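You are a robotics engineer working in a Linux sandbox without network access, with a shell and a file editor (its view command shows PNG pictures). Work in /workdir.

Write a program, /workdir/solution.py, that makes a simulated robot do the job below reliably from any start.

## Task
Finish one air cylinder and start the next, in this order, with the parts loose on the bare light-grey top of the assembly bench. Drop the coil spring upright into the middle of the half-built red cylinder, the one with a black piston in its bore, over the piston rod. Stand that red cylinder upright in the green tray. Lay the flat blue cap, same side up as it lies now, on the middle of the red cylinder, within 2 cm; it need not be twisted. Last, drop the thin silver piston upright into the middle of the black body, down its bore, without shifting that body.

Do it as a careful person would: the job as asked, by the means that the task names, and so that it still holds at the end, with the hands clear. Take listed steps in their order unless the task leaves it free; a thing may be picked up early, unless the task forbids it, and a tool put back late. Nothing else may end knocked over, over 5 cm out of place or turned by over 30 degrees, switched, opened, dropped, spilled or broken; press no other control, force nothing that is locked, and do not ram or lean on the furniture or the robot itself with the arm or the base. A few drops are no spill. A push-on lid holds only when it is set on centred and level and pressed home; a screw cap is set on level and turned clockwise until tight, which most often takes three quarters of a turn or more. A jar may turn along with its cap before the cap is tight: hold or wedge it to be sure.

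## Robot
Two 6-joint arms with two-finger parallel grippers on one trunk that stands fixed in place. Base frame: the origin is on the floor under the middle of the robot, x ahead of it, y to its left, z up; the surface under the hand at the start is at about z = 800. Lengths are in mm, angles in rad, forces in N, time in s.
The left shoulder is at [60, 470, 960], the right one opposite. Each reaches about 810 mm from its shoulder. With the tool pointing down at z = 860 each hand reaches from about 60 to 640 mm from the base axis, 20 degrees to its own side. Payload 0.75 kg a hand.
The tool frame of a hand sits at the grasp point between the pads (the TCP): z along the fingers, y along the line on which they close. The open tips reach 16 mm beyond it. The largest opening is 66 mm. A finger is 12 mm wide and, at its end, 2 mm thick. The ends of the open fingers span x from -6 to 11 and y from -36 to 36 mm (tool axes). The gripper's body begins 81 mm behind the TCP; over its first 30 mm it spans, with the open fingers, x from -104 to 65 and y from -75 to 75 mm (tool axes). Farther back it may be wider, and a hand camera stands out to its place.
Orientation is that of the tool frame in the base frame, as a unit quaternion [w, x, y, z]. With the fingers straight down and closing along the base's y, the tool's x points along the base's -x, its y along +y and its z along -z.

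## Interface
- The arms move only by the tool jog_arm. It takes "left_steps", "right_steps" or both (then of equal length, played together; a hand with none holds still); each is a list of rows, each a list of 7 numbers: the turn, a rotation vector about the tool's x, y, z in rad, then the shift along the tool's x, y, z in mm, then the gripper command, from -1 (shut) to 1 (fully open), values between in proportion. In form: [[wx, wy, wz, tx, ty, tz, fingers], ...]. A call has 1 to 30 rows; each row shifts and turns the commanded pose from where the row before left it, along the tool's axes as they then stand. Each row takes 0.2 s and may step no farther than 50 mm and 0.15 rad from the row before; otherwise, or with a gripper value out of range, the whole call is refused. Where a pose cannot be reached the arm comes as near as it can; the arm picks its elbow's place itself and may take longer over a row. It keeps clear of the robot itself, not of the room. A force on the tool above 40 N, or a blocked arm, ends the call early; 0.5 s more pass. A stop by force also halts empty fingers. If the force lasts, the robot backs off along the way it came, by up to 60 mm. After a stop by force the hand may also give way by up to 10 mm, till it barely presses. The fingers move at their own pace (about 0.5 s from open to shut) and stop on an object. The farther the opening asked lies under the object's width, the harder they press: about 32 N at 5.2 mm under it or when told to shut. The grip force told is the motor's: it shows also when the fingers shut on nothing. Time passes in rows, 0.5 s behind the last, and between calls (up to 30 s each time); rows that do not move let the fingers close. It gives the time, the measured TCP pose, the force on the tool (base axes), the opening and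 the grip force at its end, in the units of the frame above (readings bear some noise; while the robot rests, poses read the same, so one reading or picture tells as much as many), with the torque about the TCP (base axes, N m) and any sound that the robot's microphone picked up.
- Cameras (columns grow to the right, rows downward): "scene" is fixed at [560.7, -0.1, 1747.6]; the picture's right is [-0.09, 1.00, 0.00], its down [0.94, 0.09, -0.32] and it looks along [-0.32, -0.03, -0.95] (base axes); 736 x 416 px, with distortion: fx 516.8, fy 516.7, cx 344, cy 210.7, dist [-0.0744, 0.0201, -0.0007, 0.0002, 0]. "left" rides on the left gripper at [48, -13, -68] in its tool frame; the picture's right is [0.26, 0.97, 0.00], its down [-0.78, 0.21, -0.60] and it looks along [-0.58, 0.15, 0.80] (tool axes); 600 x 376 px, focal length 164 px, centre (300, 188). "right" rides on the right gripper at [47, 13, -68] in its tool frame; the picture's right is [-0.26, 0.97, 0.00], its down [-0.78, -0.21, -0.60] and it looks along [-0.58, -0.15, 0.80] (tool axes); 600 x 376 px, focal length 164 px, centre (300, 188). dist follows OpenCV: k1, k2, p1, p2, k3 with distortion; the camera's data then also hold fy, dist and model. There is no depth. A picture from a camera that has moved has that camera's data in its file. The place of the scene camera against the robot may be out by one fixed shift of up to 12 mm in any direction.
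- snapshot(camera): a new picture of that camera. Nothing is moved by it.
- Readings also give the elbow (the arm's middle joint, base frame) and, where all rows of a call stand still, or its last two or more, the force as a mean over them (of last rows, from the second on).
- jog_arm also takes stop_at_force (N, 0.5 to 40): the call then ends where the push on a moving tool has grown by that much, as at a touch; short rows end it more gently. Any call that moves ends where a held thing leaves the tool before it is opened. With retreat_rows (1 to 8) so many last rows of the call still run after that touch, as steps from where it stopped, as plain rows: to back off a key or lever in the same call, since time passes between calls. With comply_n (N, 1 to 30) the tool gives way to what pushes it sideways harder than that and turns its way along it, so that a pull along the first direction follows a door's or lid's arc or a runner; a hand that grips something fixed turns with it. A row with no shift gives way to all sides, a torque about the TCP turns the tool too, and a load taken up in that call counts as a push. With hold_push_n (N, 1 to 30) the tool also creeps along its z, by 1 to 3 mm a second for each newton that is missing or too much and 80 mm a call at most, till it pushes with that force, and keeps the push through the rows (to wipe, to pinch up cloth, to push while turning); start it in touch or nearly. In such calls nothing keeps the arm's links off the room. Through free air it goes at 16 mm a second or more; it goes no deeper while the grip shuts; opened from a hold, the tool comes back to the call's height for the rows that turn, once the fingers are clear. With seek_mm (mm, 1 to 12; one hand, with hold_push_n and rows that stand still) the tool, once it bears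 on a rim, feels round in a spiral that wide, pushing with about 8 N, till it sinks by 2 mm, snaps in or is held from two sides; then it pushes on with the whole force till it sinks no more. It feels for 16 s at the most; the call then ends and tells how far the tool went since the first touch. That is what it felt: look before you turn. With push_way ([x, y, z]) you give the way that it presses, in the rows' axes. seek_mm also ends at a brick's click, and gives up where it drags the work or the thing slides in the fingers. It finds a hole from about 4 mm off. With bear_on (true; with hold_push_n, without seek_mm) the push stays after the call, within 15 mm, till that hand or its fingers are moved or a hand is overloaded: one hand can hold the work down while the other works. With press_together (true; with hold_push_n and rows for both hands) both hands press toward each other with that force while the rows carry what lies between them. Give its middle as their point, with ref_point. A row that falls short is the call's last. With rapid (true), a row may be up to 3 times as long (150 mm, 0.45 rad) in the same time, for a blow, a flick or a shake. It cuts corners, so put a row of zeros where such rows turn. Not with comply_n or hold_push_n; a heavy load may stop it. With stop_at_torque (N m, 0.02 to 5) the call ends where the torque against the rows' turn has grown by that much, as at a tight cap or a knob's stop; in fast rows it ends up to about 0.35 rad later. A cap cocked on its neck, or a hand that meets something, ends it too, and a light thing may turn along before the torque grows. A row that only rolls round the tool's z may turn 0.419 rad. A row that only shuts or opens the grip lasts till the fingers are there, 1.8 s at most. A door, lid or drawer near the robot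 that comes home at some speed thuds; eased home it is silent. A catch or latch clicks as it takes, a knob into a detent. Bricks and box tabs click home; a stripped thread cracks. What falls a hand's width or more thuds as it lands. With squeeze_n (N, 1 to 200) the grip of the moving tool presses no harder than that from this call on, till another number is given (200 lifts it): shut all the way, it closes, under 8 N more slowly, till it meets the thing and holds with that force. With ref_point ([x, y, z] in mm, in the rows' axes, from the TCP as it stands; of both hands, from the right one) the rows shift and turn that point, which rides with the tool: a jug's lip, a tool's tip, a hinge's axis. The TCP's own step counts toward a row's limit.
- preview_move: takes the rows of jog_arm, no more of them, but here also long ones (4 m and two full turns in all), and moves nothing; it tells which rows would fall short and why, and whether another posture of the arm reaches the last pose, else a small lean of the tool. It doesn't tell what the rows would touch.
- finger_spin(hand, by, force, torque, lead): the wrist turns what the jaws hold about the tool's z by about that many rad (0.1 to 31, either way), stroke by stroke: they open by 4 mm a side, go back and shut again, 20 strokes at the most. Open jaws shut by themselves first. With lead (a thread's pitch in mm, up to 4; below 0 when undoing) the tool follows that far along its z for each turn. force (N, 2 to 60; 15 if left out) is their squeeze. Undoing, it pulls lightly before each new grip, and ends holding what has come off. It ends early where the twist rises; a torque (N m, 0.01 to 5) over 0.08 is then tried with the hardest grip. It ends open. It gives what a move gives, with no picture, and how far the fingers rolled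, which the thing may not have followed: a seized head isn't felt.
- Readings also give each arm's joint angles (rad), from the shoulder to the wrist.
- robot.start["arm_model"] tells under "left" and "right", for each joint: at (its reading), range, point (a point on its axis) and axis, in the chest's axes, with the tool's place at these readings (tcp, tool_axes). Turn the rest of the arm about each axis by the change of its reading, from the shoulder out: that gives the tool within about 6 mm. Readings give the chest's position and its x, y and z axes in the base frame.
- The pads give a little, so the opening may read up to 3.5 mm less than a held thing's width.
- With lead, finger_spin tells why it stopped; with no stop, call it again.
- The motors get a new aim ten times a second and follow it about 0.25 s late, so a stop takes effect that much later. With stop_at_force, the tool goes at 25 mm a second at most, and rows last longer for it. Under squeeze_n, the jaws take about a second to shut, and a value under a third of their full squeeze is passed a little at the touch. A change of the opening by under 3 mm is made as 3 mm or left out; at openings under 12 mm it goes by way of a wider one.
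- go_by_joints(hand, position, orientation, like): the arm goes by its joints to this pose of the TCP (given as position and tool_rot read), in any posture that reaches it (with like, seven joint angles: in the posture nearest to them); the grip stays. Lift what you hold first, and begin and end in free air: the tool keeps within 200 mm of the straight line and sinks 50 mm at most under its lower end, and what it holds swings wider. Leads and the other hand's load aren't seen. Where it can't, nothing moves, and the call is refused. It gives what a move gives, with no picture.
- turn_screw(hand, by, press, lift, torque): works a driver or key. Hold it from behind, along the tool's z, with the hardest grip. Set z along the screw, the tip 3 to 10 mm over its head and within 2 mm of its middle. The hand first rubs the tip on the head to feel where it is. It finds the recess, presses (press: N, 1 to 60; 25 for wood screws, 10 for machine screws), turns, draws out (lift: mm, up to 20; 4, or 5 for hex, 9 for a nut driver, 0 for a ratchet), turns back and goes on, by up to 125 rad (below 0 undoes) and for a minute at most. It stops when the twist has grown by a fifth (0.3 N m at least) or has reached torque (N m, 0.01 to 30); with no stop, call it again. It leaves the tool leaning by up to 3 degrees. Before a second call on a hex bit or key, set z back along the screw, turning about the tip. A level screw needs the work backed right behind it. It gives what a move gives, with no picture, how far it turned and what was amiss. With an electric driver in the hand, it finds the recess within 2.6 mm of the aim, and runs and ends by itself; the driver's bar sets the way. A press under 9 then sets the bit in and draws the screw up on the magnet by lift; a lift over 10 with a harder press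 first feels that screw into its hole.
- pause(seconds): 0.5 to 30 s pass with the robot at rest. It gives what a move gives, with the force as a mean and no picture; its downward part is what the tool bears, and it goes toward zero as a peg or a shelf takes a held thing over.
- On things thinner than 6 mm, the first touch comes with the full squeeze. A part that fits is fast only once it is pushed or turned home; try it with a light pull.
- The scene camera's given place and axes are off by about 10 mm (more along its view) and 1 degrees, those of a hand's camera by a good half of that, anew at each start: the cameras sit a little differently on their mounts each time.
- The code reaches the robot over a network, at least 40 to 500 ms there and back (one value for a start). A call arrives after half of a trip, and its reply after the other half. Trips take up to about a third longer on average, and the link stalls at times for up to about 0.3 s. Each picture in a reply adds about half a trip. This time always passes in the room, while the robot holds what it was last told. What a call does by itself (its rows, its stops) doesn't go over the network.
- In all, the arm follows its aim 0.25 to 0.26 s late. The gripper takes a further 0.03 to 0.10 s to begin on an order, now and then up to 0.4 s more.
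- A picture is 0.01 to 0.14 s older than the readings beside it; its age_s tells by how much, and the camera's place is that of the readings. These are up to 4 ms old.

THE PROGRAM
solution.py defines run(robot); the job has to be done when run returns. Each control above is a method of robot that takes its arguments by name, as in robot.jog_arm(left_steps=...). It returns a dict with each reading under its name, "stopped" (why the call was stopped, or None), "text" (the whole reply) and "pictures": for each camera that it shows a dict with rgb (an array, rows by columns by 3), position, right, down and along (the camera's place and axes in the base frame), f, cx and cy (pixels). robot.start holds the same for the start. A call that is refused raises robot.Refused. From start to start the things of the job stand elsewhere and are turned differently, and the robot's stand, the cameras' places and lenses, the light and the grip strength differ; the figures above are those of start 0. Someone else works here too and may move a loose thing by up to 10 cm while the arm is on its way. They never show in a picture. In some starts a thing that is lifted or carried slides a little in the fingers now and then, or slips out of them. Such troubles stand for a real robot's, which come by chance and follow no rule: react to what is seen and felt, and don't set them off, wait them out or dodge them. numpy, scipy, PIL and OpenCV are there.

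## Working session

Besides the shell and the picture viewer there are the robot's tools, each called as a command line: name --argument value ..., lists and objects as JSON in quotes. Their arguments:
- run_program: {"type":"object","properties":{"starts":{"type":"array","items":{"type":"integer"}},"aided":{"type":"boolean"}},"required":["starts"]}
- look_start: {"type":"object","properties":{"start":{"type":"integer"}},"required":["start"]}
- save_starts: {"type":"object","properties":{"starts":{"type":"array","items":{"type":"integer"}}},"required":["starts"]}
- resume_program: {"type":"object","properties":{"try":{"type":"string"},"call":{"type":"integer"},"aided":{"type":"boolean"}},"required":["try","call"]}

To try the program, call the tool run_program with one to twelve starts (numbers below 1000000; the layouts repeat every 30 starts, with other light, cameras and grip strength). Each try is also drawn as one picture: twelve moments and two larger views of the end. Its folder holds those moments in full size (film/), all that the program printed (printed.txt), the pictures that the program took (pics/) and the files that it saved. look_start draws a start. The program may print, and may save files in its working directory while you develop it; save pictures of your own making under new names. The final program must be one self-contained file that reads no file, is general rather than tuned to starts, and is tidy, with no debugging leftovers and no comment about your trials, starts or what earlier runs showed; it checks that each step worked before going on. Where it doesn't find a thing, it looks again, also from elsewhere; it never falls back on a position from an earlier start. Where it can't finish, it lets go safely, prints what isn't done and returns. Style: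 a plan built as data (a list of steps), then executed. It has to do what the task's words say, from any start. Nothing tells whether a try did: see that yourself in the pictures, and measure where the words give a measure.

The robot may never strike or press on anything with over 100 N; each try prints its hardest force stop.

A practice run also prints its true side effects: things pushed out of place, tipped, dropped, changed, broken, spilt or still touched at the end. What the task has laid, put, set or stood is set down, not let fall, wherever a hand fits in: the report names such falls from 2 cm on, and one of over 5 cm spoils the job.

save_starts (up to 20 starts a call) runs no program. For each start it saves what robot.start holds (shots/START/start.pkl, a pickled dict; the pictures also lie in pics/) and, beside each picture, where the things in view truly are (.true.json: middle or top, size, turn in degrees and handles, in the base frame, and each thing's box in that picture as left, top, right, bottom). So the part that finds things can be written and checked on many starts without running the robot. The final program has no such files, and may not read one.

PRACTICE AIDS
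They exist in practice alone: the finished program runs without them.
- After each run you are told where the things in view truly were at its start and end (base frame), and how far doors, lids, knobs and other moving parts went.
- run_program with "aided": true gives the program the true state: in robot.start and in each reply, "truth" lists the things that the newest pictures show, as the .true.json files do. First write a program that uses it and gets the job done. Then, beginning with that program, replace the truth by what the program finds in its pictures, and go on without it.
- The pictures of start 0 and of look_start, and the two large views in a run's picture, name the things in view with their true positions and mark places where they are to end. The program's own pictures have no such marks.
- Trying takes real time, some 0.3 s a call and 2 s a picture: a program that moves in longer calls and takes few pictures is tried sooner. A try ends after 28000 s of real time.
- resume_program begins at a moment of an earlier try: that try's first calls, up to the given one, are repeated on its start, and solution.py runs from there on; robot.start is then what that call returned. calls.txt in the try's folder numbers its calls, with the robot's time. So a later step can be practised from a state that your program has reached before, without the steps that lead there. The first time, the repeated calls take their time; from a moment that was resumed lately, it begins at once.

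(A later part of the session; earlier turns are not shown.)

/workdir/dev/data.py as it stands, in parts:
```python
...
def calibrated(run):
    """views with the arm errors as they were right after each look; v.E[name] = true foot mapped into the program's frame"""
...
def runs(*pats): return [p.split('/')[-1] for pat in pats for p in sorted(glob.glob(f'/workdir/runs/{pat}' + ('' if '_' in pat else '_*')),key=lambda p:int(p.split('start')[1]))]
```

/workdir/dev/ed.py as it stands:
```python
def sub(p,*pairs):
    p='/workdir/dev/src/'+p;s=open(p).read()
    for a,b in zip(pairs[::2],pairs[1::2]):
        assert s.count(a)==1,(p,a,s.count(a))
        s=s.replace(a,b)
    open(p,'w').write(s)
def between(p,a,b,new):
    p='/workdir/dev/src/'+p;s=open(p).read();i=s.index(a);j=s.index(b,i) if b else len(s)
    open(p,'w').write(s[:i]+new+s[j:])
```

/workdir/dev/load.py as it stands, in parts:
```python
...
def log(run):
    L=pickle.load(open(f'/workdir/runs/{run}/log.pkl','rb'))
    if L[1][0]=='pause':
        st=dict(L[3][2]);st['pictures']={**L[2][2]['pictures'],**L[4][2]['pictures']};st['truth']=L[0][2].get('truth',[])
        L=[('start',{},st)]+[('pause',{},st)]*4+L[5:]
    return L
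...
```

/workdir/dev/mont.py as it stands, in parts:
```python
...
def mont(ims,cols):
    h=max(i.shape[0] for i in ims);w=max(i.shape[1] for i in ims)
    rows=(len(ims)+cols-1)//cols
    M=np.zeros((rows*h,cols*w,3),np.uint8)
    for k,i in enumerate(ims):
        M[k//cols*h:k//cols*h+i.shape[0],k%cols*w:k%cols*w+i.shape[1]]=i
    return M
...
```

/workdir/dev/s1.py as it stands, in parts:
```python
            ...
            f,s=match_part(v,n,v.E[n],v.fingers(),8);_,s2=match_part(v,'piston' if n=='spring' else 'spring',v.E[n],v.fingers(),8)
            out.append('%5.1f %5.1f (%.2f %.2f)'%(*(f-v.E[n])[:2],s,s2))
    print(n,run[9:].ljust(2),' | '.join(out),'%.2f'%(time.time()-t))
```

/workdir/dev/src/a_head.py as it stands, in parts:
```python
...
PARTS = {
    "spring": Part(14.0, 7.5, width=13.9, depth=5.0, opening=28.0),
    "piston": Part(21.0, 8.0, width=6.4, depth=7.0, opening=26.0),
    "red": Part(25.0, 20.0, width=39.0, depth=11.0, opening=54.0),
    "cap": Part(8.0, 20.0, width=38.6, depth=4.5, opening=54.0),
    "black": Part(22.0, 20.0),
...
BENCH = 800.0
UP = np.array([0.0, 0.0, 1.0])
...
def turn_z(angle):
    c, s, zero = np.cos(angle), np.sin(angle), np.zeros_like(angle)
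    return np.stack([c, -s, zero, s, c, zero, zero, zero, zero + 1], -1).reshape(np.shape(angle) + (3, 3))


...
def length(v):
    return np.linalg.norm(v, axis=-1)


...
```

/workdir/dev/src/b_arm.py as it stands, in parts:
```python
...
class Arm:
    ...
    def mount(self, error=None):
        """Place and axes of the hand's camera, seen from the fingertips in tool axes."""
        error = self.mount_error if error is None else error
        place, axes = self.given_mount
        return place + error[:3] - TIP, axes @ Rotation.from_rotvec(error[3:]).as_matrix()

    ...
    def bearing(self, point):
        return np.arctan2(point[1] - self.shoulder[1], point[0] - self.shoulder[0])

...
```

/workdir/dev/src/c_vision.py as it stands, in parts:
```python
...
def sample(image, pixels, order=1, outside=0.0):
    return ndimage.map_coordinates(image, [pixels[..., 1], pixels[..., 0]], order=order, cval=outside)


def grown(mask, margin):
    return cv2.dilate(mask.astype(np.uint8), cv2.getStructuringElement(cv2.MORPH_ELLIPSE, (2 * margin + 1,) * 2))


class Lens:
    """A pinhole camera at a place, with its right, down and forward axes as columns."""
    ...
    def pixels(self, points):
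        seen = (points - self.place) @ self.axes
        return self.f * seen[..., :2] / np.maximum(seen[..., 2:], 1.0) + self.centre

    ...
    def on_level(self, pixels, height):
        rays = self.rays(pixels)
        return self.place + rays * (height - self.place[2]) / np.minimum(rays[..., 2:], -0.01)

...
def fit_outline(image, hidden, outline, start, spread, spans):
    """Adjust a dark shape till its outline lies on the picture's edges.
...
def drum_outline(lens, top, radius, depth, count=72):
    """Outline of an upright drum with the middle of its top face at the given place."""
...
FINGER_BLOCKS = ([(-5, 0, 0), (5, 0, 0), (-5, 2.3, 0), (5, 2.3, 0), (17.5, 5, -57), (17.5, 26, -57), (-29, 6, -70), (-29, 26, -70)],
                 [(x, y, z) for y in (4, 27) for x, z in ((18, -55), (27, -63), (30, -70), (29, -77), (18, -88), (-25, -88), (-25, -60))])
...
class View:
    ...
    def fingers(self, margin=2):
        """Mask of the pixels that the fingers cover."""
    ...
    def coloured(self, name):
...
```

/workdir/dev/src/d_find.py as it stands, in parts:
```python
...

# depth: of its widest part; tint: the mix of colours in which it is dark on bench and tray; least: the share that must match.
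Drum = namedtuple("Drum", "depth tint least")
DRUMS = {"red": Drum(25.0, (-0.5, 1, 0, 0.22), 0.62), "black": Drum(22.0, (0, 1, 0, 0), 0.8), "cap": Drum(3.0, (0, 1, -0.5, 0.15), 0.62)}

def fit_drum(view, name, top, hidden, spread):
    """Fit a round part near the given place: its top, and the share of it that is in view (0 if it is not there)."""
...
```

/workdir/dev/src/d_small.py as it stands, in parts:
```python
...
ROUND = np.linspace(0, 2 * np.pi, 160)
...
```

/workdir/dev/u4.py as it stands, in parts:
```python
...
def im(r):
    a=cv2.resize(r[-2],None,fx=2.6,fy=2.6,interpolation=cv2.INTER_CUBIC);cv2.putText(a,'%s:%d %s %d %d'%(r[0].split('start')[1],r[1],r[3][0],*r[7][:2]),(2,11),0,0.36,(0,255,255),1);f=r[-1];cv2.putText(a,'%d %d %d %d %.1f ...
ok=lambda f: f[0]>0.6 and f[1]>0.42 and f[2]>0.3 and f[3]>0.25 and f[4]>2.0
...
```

```bash
cd /workdir/dev && cat > w1.py <<'E'
from data import *
V=calibrated('016_start50');ims=[]
for i,v in enumerate(V[:60]):
    if 'black' not in v.E: continue
    lens=v.lens();top=v.E['black']+22*UP;p=lens.pixels(top);hid=v.fingers()
    if not(20<p[0]<580 and 15<p[1]<330) or hid[int(p[1]),int(p[0])]: continue
    g=cv2.blur(v.rgb,(3,3));d=np.maximum(g[...,0],g[...,2])/np.percentile(g[:160,:,1],75)
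    drum=DRUMS['black'];image=np.maximum(v.rgb@drum.tint[:3]+drum.tint[3],0.02)**1.5
    t,vis,mat=fit_outline(image,hid,lambda q:drum_outline(lens,q,20,22),top,[100]*3,(6,3,1.5,1.5))
    print(i,t-top,'%.2f %.2f'%(vis,mat),fit_drum(v,'black',top,hid,100)[1])
    a=cv2.resize(cv2.getRectSubPix(v.picture['rgb'][:,:,::-1].copy(),(81,81),tuple(p)),None,fx=2,fy=2)
    b=cv2.resize(cv2.getRectSubPix(np.dstack([d<0.55,d<0.35,d<0.22]).astype(np.uint8)*255,(81,81),tuple(p)),None,fx=2,fy=2)
    cv2.putText(a,str(i),(2,12),0,0.45,(0,255,255));ims+=[a,b]
cv2.imwrite('a.png',mont(ims[:40],10))
E
python w1.py
```

```text
1 [  7.11  -0.39 -21.79] 1.00 0.79 0.0
2 [ 12.01 -14.49 -13.27] 1.00 0.82 1.0
3 [  6.43 -13.03 -11.9 ] 1.00 0.82 1.0
4 [  8.39  -3.62 -14.76] 1.00 0.68 0.0
5 [ 14.22  -1.06 -12.75] 0.83 0.77 0.0
6 [13.94 23.32 -7.31] 1.00 0.88 1.0
8 [  7.67  16.22 -11.01] 1.00 0.88 1.0
9 [ 15.55  14.92 -10.52] 1.00 0.92 1.0
23 [  5.12   6.25 -11.55] 0.71 0.59 0.0
51 [ 10.7   -8.77 -10.55] 1.00 0.76 0.0
```

View /workdir/dev/a.png

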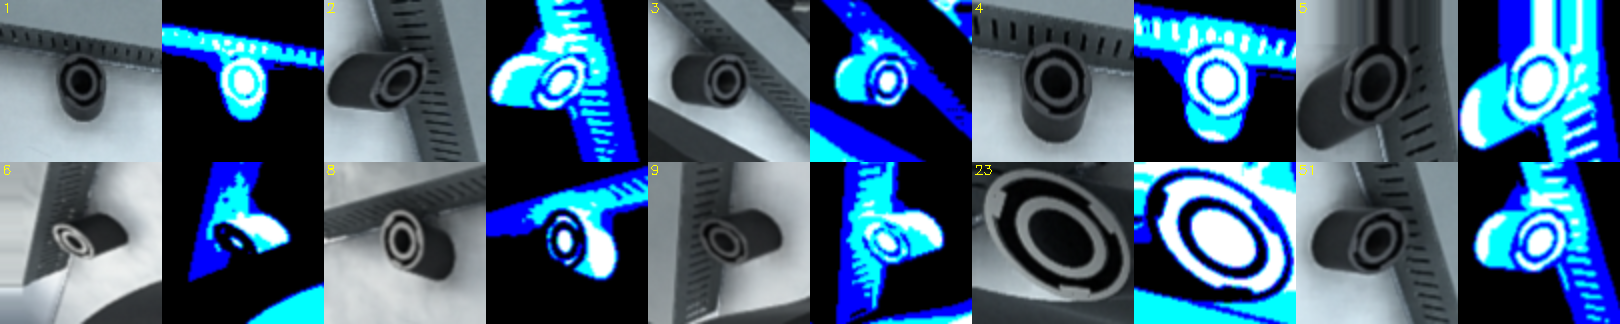

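```bash
cd /workdir/dev && python - <<'E'
from ed import *
between('d_find.py','def fit_drum','def top_view','''def fit_drum(view, name, top, hidden, spread):
    """Fit a round part near the given place: its top, and the share of it that is in view (0 if it is not there)."""
    lens, drum, own = view.lens(), DRUMS[name], view.coloured(name)

    def outline(place):
        return drum_outline(lens, place, PARTS[name].radius, drum.depth)

    image = np.maximum(view.rgb @ drum.tint[:3] + drum.tint[3], 0.02) ** 1.5
    top, visible, matched = fit_outline(image, hidden, outline, top, [spread] * 3, (6, 3, 1.5, 1.5))
    if name == "black":
        hidden = hidden | grown(own & (grown(view.hull(outline(top)[0]), 6) == 0), 6)      # it has no edge against dark things
        top, visible, matched = fit_outline(image, hidden, outline, top, [spread] * 3, (1.5, 1.5))
    pixels, normals = outline(top)
    free = sample(hidden, pixels, 0, 1) == 0
    inside = sample(own, pixels - 2.5 * normals, 0)[free].sum()
    amid_red = sample(view.coloured("red"), pixels + 2.5 * normals, 0)[free].sum() if name == "black" else 0
    return top, visible if matched > drum.least and inside - amid_red > 0.65 * free.sum() else 0.0


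def coloured_blobs(view, name, level):
    """Rough tops of the patches that have a part's colour and size."""
    lens, depth = view.lens(), DRUMS[name].depth
    mask = cv2.morphologyEx((view.coloured(name) & (view.fingers() == 0)).astype(np.uint8), cv2.MORPH_CLOSE, np.ones((3, 3)))
    for contour in cv2.findContours(mask, cv2.RETR_EXTERNAL, cv2.CHAIN_APPROX_SIMPLE)[0]:
        blob = cv2.moments(cv2.convexHull(contour))
        if blob["m00"] > 80:
            top = lens.on_level([blob["m10"] / blob["m00"], blob["m01"] / blob["m00"]], level - depth / 2) + UP * depth / 2
            area = cv2.contourArea(drum_outline(lens, top, PARTS[name].radius, depth)[0].astype(np.float32))
            if 0.55 * area < blob["m00"] < 1.7 * area:
                yield top


def ringed_bores(view, level):
    """Rough middles of the dark bores that have a lighter ring and then a dark groove round them."""
    lens, shade = view.lens(), np.log(view.rgb.mean(2) + 0.05)
    pixels = np.argwhere(view.coloured("black") & (view.fingers() | grown(view.coloured("red"), 4) == 0))[:, ::-1]
    places, contrast = lens.on_level(pixels, level), np.full(len(pixels), np.inf)
    for way in turn_z(np.arange(12) * 2.4)[..., 0]:
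        bore, ring, groove = (sample(shade, lens.pixels(places + radius * way), outside=np.nan) for radius in (3.0, 10.7, 14.8))
        contrast = np.minimum(contrast, np.minimum(ring - bore, 2 * (ring - groove) + 0.2))
        places, contrast = places[contrast > 0.15], contrast[contrast > 0.15]
    for _ in range(6):
        if len(places):
            best = places[contrast.argmax()]
            places, contrast = places[length(places - best) > 15], contrast[length(places - best) > 15]
            yield best


def find_drums(view, name, floor=BENCH):
    """Tops of all things in the picture that have this part's colour, shape and size."""
    level, found = floor + PARTS[name].height, []
    for top in ringed_bores(view, level) if name == "black" else coloured_blobs(view, name, level):
        far = length(top - view.lens().place)
        if far < 600:
            fitted, visible = fit_drum(view, name, top, view.fingers(), 100.0)
            if visible > (0.45 if name == "black" else 0.65) and length(fitted - top) < 0.22 * far:
                found.append(fitted)
    return found


''')
between('c_vision.py','    def fingers(self','    def coloured','''    def hull(self, pixels):
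        """Mask of the convex patch round the given pixels."""
        corners = cv2.convexHull(np.rint(np.clip(pixels, -5000, 5000)).astype(np.int32))
        return cv2.fillConvexPoly(np.zeros(self.rgb.shape[:2], np.uint8), corners, 1)

    def fingers(self, margin=2):
        """Mask of the pixels that the fingers cover."""
        lens = Lens(self.picture, *self.arm.mount())
        mask = np.max([self.hull(lens.pixels((np.array(block) + [0, self.width / 2, 0]) * [1, side, 1]))
                       for side in (-1, 1) for block in FINGER_BLOCKS], 0)
        mask[-45:] = 1
        return grown(mask, margin)

''')
E
cat > w2.py <<'E'
from data import *
import time
ims=[];hit=tot=0;dz=[];t=0;n=0
for run in runs('013','014','015','016'):
    for i,v in enumerate(calibrated(run)[:75]):
        if 'black' not in v.E or v.tag not in('survey','search') and v.tag[-1] not in '06': continue
        lens=v.lens();top=v.E['black']+22*UP;p=drum_outline(lens,top,20,22)[0];hid=v.fingers()
        t-=time.time();F=find_drums(v,'black');t+=time.time();n+=1
        crop=lambda q,s:ims.append(cv2.putText(cv2.resize(cv2.getRectSubPix(v.picture['rgb'][:,:,::-1].copy(),(61,61),tuple(lens.pixels(q))),None,fx=2,fy=2),'%s:%d %s'%(run.split('start')[1],i,s),(2,12),0,0.4,(0,255,255)))
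        ok=[f for f in F if length(f-top)<50]
        for f in F:
            if length(f-top)>=50: crop(f,'F %d'%f[0])
        if sample(hid,p,0,1).mean()<0.1 and length(top-lens.place)<450:
            tot+=1;hit+=bool(ok)
            if not ok: crop(top,'miss %d'%length(top-lens.place))
        if ok and '50' in run: dz.append(ok[0][2]-822)
print(hit,tot,t/n,np.array(dz));cv2.imwrite('a.png',mont(ims[:72],12))
E
python w2.py
```

```text
197 199 0.020971591497375066 [-5.42 -6.63 -5.49 -2.34 -2.7  -9.36 -1.44 -3.65 -3.44]
```

View /workdir/dev/a.png

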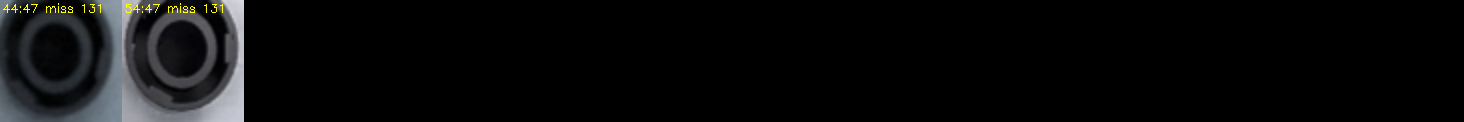

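```bash
cd /workdir/dev && python - <<'E'
from data import *
ims=[]
for run in('015_start44','016_start54'):
    v=calibrated(run)[47];lens=v.lens();top=v.E['black']+22*UP
    print(v.tag,top,list(ringed_bores(v,822)),fit_drum(v,'black',top,v.fingers(),100))
    for t in ringed_bores(v,822): print(fit_drum(v,'black',t,v.fingers(),100))
    t=fit_drum(v,'black',top,v.fingers(),100)[0];t=lens.on_level(lens.pixels(t),822)
    sh=np.log(v.rgb.mean(2)+0.05);print(np.array([sample(sh,lens.pixels(t+r*turn_z(ROUND)[...,0])).mean() for r in range(22)]))
    ims+=[v.picture['rgb'][:,:,::-1],np.dstack([v.coloured('black'),v.coloured('red'),v.fingers()]).astype(np.uint8)*255]
cv2.imwrite('a.png',mont(ims,2))
E
```

```text
piston6 [417.78 153.68 822.  ] [array([421.21, 154.83, 822.  ])] (array([420.57, 154.87, 821.92]), 0.0)
(array([420.57, 154.87, 821.92]), 0.0)
[-2.47 -2.54 -2.54 -2.63 -2.61 -2.65 -2.67 -2.65 -2.42 -1.69 -1.4  -1.39 -1.56 -2.23 -2.66 -2.48 -2.26 -1.86 -1.5  -1.38 -0.99 -0.73]
piston6 [417.71 102.85 822.  ] [array([421.86, 101.14, 822.  ])] (array([421.23, 102.16, 821.94]), 0.0)
(array([421.23, 102.16, 821.94]), 0.0)
[-2.31 -2.26 -2.26 -2.29 -2.32 -2.33 -2.33 -2.31 -2.42 -1.42 -0.97 -0.99 -1.2  -2.47 -2.33 -2.23 -1.92 -1.77 -1.04 -1.05 -0.73 -0.34]
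```

View /workdir/dev/a.png

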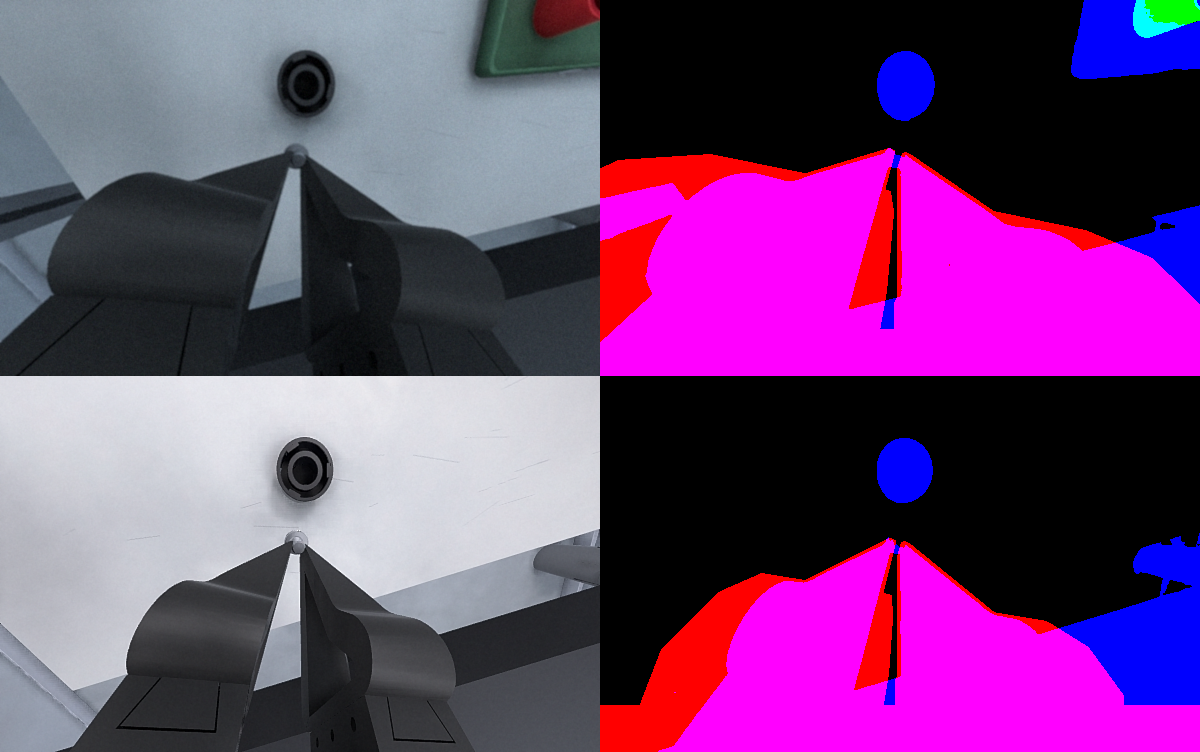

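```bash
cd /workdir/dev && python - <<'E'
from ed import *
sub('d_find.py','''; least: the share that must match.
Drum = namedtuple("Drum", "depth tint least")
DRUMS = {"red": Drum(25.0, (-0.5, 1, 0, 0.22), 0.62), "black": Drum(22.0, (0, 1, 0, 0), 0.8), "cap": Drum(3.0, (0, 1, -0.5, 0.15), 0.62)}''','''.
Drum = namedtuple("Drum", "depth tint")
DRUMS = {"red": Drum(25.0, (-0.5, 1, 0, 0.22)), "black": Drum(22.0, (0, 1, 0, 0)), "cap": Drum(3.0, (0, 1, -0.5, 0.15))}''','matched > drum.least','matched > 0.6')
E
cat > w3.py <<'E'
from data import *
for name,part,r0 in(('black','piston',12.4),('red','spring',13.0)):
  for run in runs('015','016'):
    row=[]
    for i,v in enumerate(calibrated(run)):
        if v.tag not in(part+'6',part+'8') or name not in v.tops: continue
        lens=v.lens();hid=v.fingers();t,vis=fit_drum(v,name,v.tops[name],hid,30);z=v.tops[name][2];dz=t[2]-z;t=lens.on_level(lens.pixels(t),z)
        def ol(x):
            p,n=drum_outline(lens,np.r_[x[:2],z],x[2],0);return p,-n
        x,vs,m=fit_outline(v.rgb[...,0]**1.0,hid,ol,np.r_[t[:2],r0],[5,5,1],(2,1.5,1.5))
        R=turn_z(v.arm.bearing(t))
        row.append('%s %.1f,%.1f r%.1f m%.1f dz%.1f v%.1f'%(v.tag[-1],*((np.r_[x[:2],z]-t)@R)[:2],x[2],m,dz,vis))
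    if row: print(run[9:],name,' | '.join(row[:3]))
E
python w3.py
```

```text
44 black 6 -0.0,-0.1 r12.6 m0.9 dz0.0 v1.0 | 8 0.4,0.4 r12.3 m0.8 dz-0.2 v0.6 | 8 -0.2,0.0 r12.7 m0.9 dz-0.3 v0.6
46 black 6 -0.2,0.0 r12.2 m1.0 dz-0.5 v0.9 | 8 0.2,0.3 r12.2 m0.9 dz-0.3 v0.5 | 8 0.2,0.1 r12.2 m1.0 dz0.2 v0.5
47 black 6 -0.3,0.0 r12.3 m1.0 dz-0.9 v1.0 | 8 -0.0,0.2 r12.3 m1.0 dz0.1 v0.6 | 8 -0.0,0.1 r12.3 m1.0 dz0.0 v0.6
48 black 6 -0.0,0.1 r12.3 m1.0 dz-0.7 v1.0 | 8 -0.1,0.4 r12.5 m1.0 dz-0.4 v0.5 | 8 -0.1,0.3 r12.4 m1.0 dz-0.9 v0.5
49 black 6 -0.1,0.1 r12.2 m1.0 dz-0.9 v1.0 | 8 -0.5,0.2 r12.5 m1.0 dz-1.3 v0.5
52 black 6 -0.0,-0.0 r12.3 m1.0 dz-1.2 v0.9 | 8 0.1,0.1 r12.4 m0.8 dz-0.5 v0.6
53 black 6 -0.0,-0.0 r12.3 m1.0 dz-0.4 v1.0
54 black 6 -0.0,-0.0 r12.3 m1.0 dz-0.1 v1.0 | 8 -0.2,0.1 r12.5 m1.0 dz-0.0 v0.6
55 black 6 -0.2,-0.0 r12.3 m1.0 dz-1.9 v1.0 | 8 0.0,-0.2 r12.3 m1.0 dz-1.5 v0.5
44 red 6 -0.2,0.0 r12.7 m1.0 dz0.3 v1.0 | 8 -0.1,0.1 r12.7 m1.0 dz0.2 v0.6 | 8 0.0,0.1 r12.8 m1.0 dz0.4 v0.6
45 red 6 -0.1,-0.0 r12.5 m1.0 dz-0.0 v1.0 | 8 0.3,-0.2 r12.4 m1.0 dz-0.1 v0.7
46 red 6 -0.2,0.1 r12.3 m1.0 dz-0.2 v1.0 | 8 -0.0,0.2 r12.4 m1.0 dz-0.6 v0.6 | 8 -0.1,0.2 r12.5 m1.0 dz-0.4 v0.6
47 red 6 -0.3,-0.0 r12.4 m1.0 dz-1.3 v1.0 | 8 -0.1,0.2 r12.5 m1.0 dz-0.9 v0.7
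48 red 6 -0.1,0.1 r12.4 m1.0 dz-0.6 v1.0 | 8 -0.1,0.2 r12.5 m1.0 dz-0.7 v0.5
49 red 6 0.1,-0.1 r12.5 m1.0 dz-0.6 v1.0 | 8 0.2,-0.1 r12.5 m0.8 dz-1.6 v0.7 | 8 0.3,-0.1 r12.4 m0.8 dz-1.6 v0.6
50 red 6 -0.1,0.0 r12.3 m1.0 dz-1.0 v1.0 | 8 -0.3,0.1 r12.6 m1.0 dz-0.5 v0.6 | 8 -0.2,0.2 r12.5 m0.9 dz-0.2 v0.6
51 red 6 -0.1,0.1 r12.3 m1.0 dz-0.8 v1.0 | 8 0.1,0.1 r12.3 m1.0 dz-1.0 v0.6
52 red 6 -0.3,0.1 r12.6 m1.0 dz-1.5 v1.0 | 8 -0.1,0.2 r12.7 m0.9 dz-0.4 v0.6 | 8 -0.1,0.1 r12.7 m1.0 dz-0.5 v0.6
53 red 6 0.1,-0.0 r12.4 m1.0 dz-0.6 v1.0 | 8 -0.2,0.0 r12.7 m0.7 dz-0.7 v0.6 | 8 0.0,-0.1 r12.6 m1.0 dz-0.1 v0.6
54 red 6 -0.1,0.0 r12.4 m1.0 dz0.2 v1.0 | 8 -0.0,0.1 r12.5 m1.0 dz0.2 v0.6 | 8 0.2,0.0 r12.3 m0.9 dz0.5 v0.6
55 red 6 -0.2,-0.0 r12.4 m1.0 dz-1.6 v1.0 | 8 0.1,-0.2 r12.4 m0.8 dz-1.3 v0.6
```

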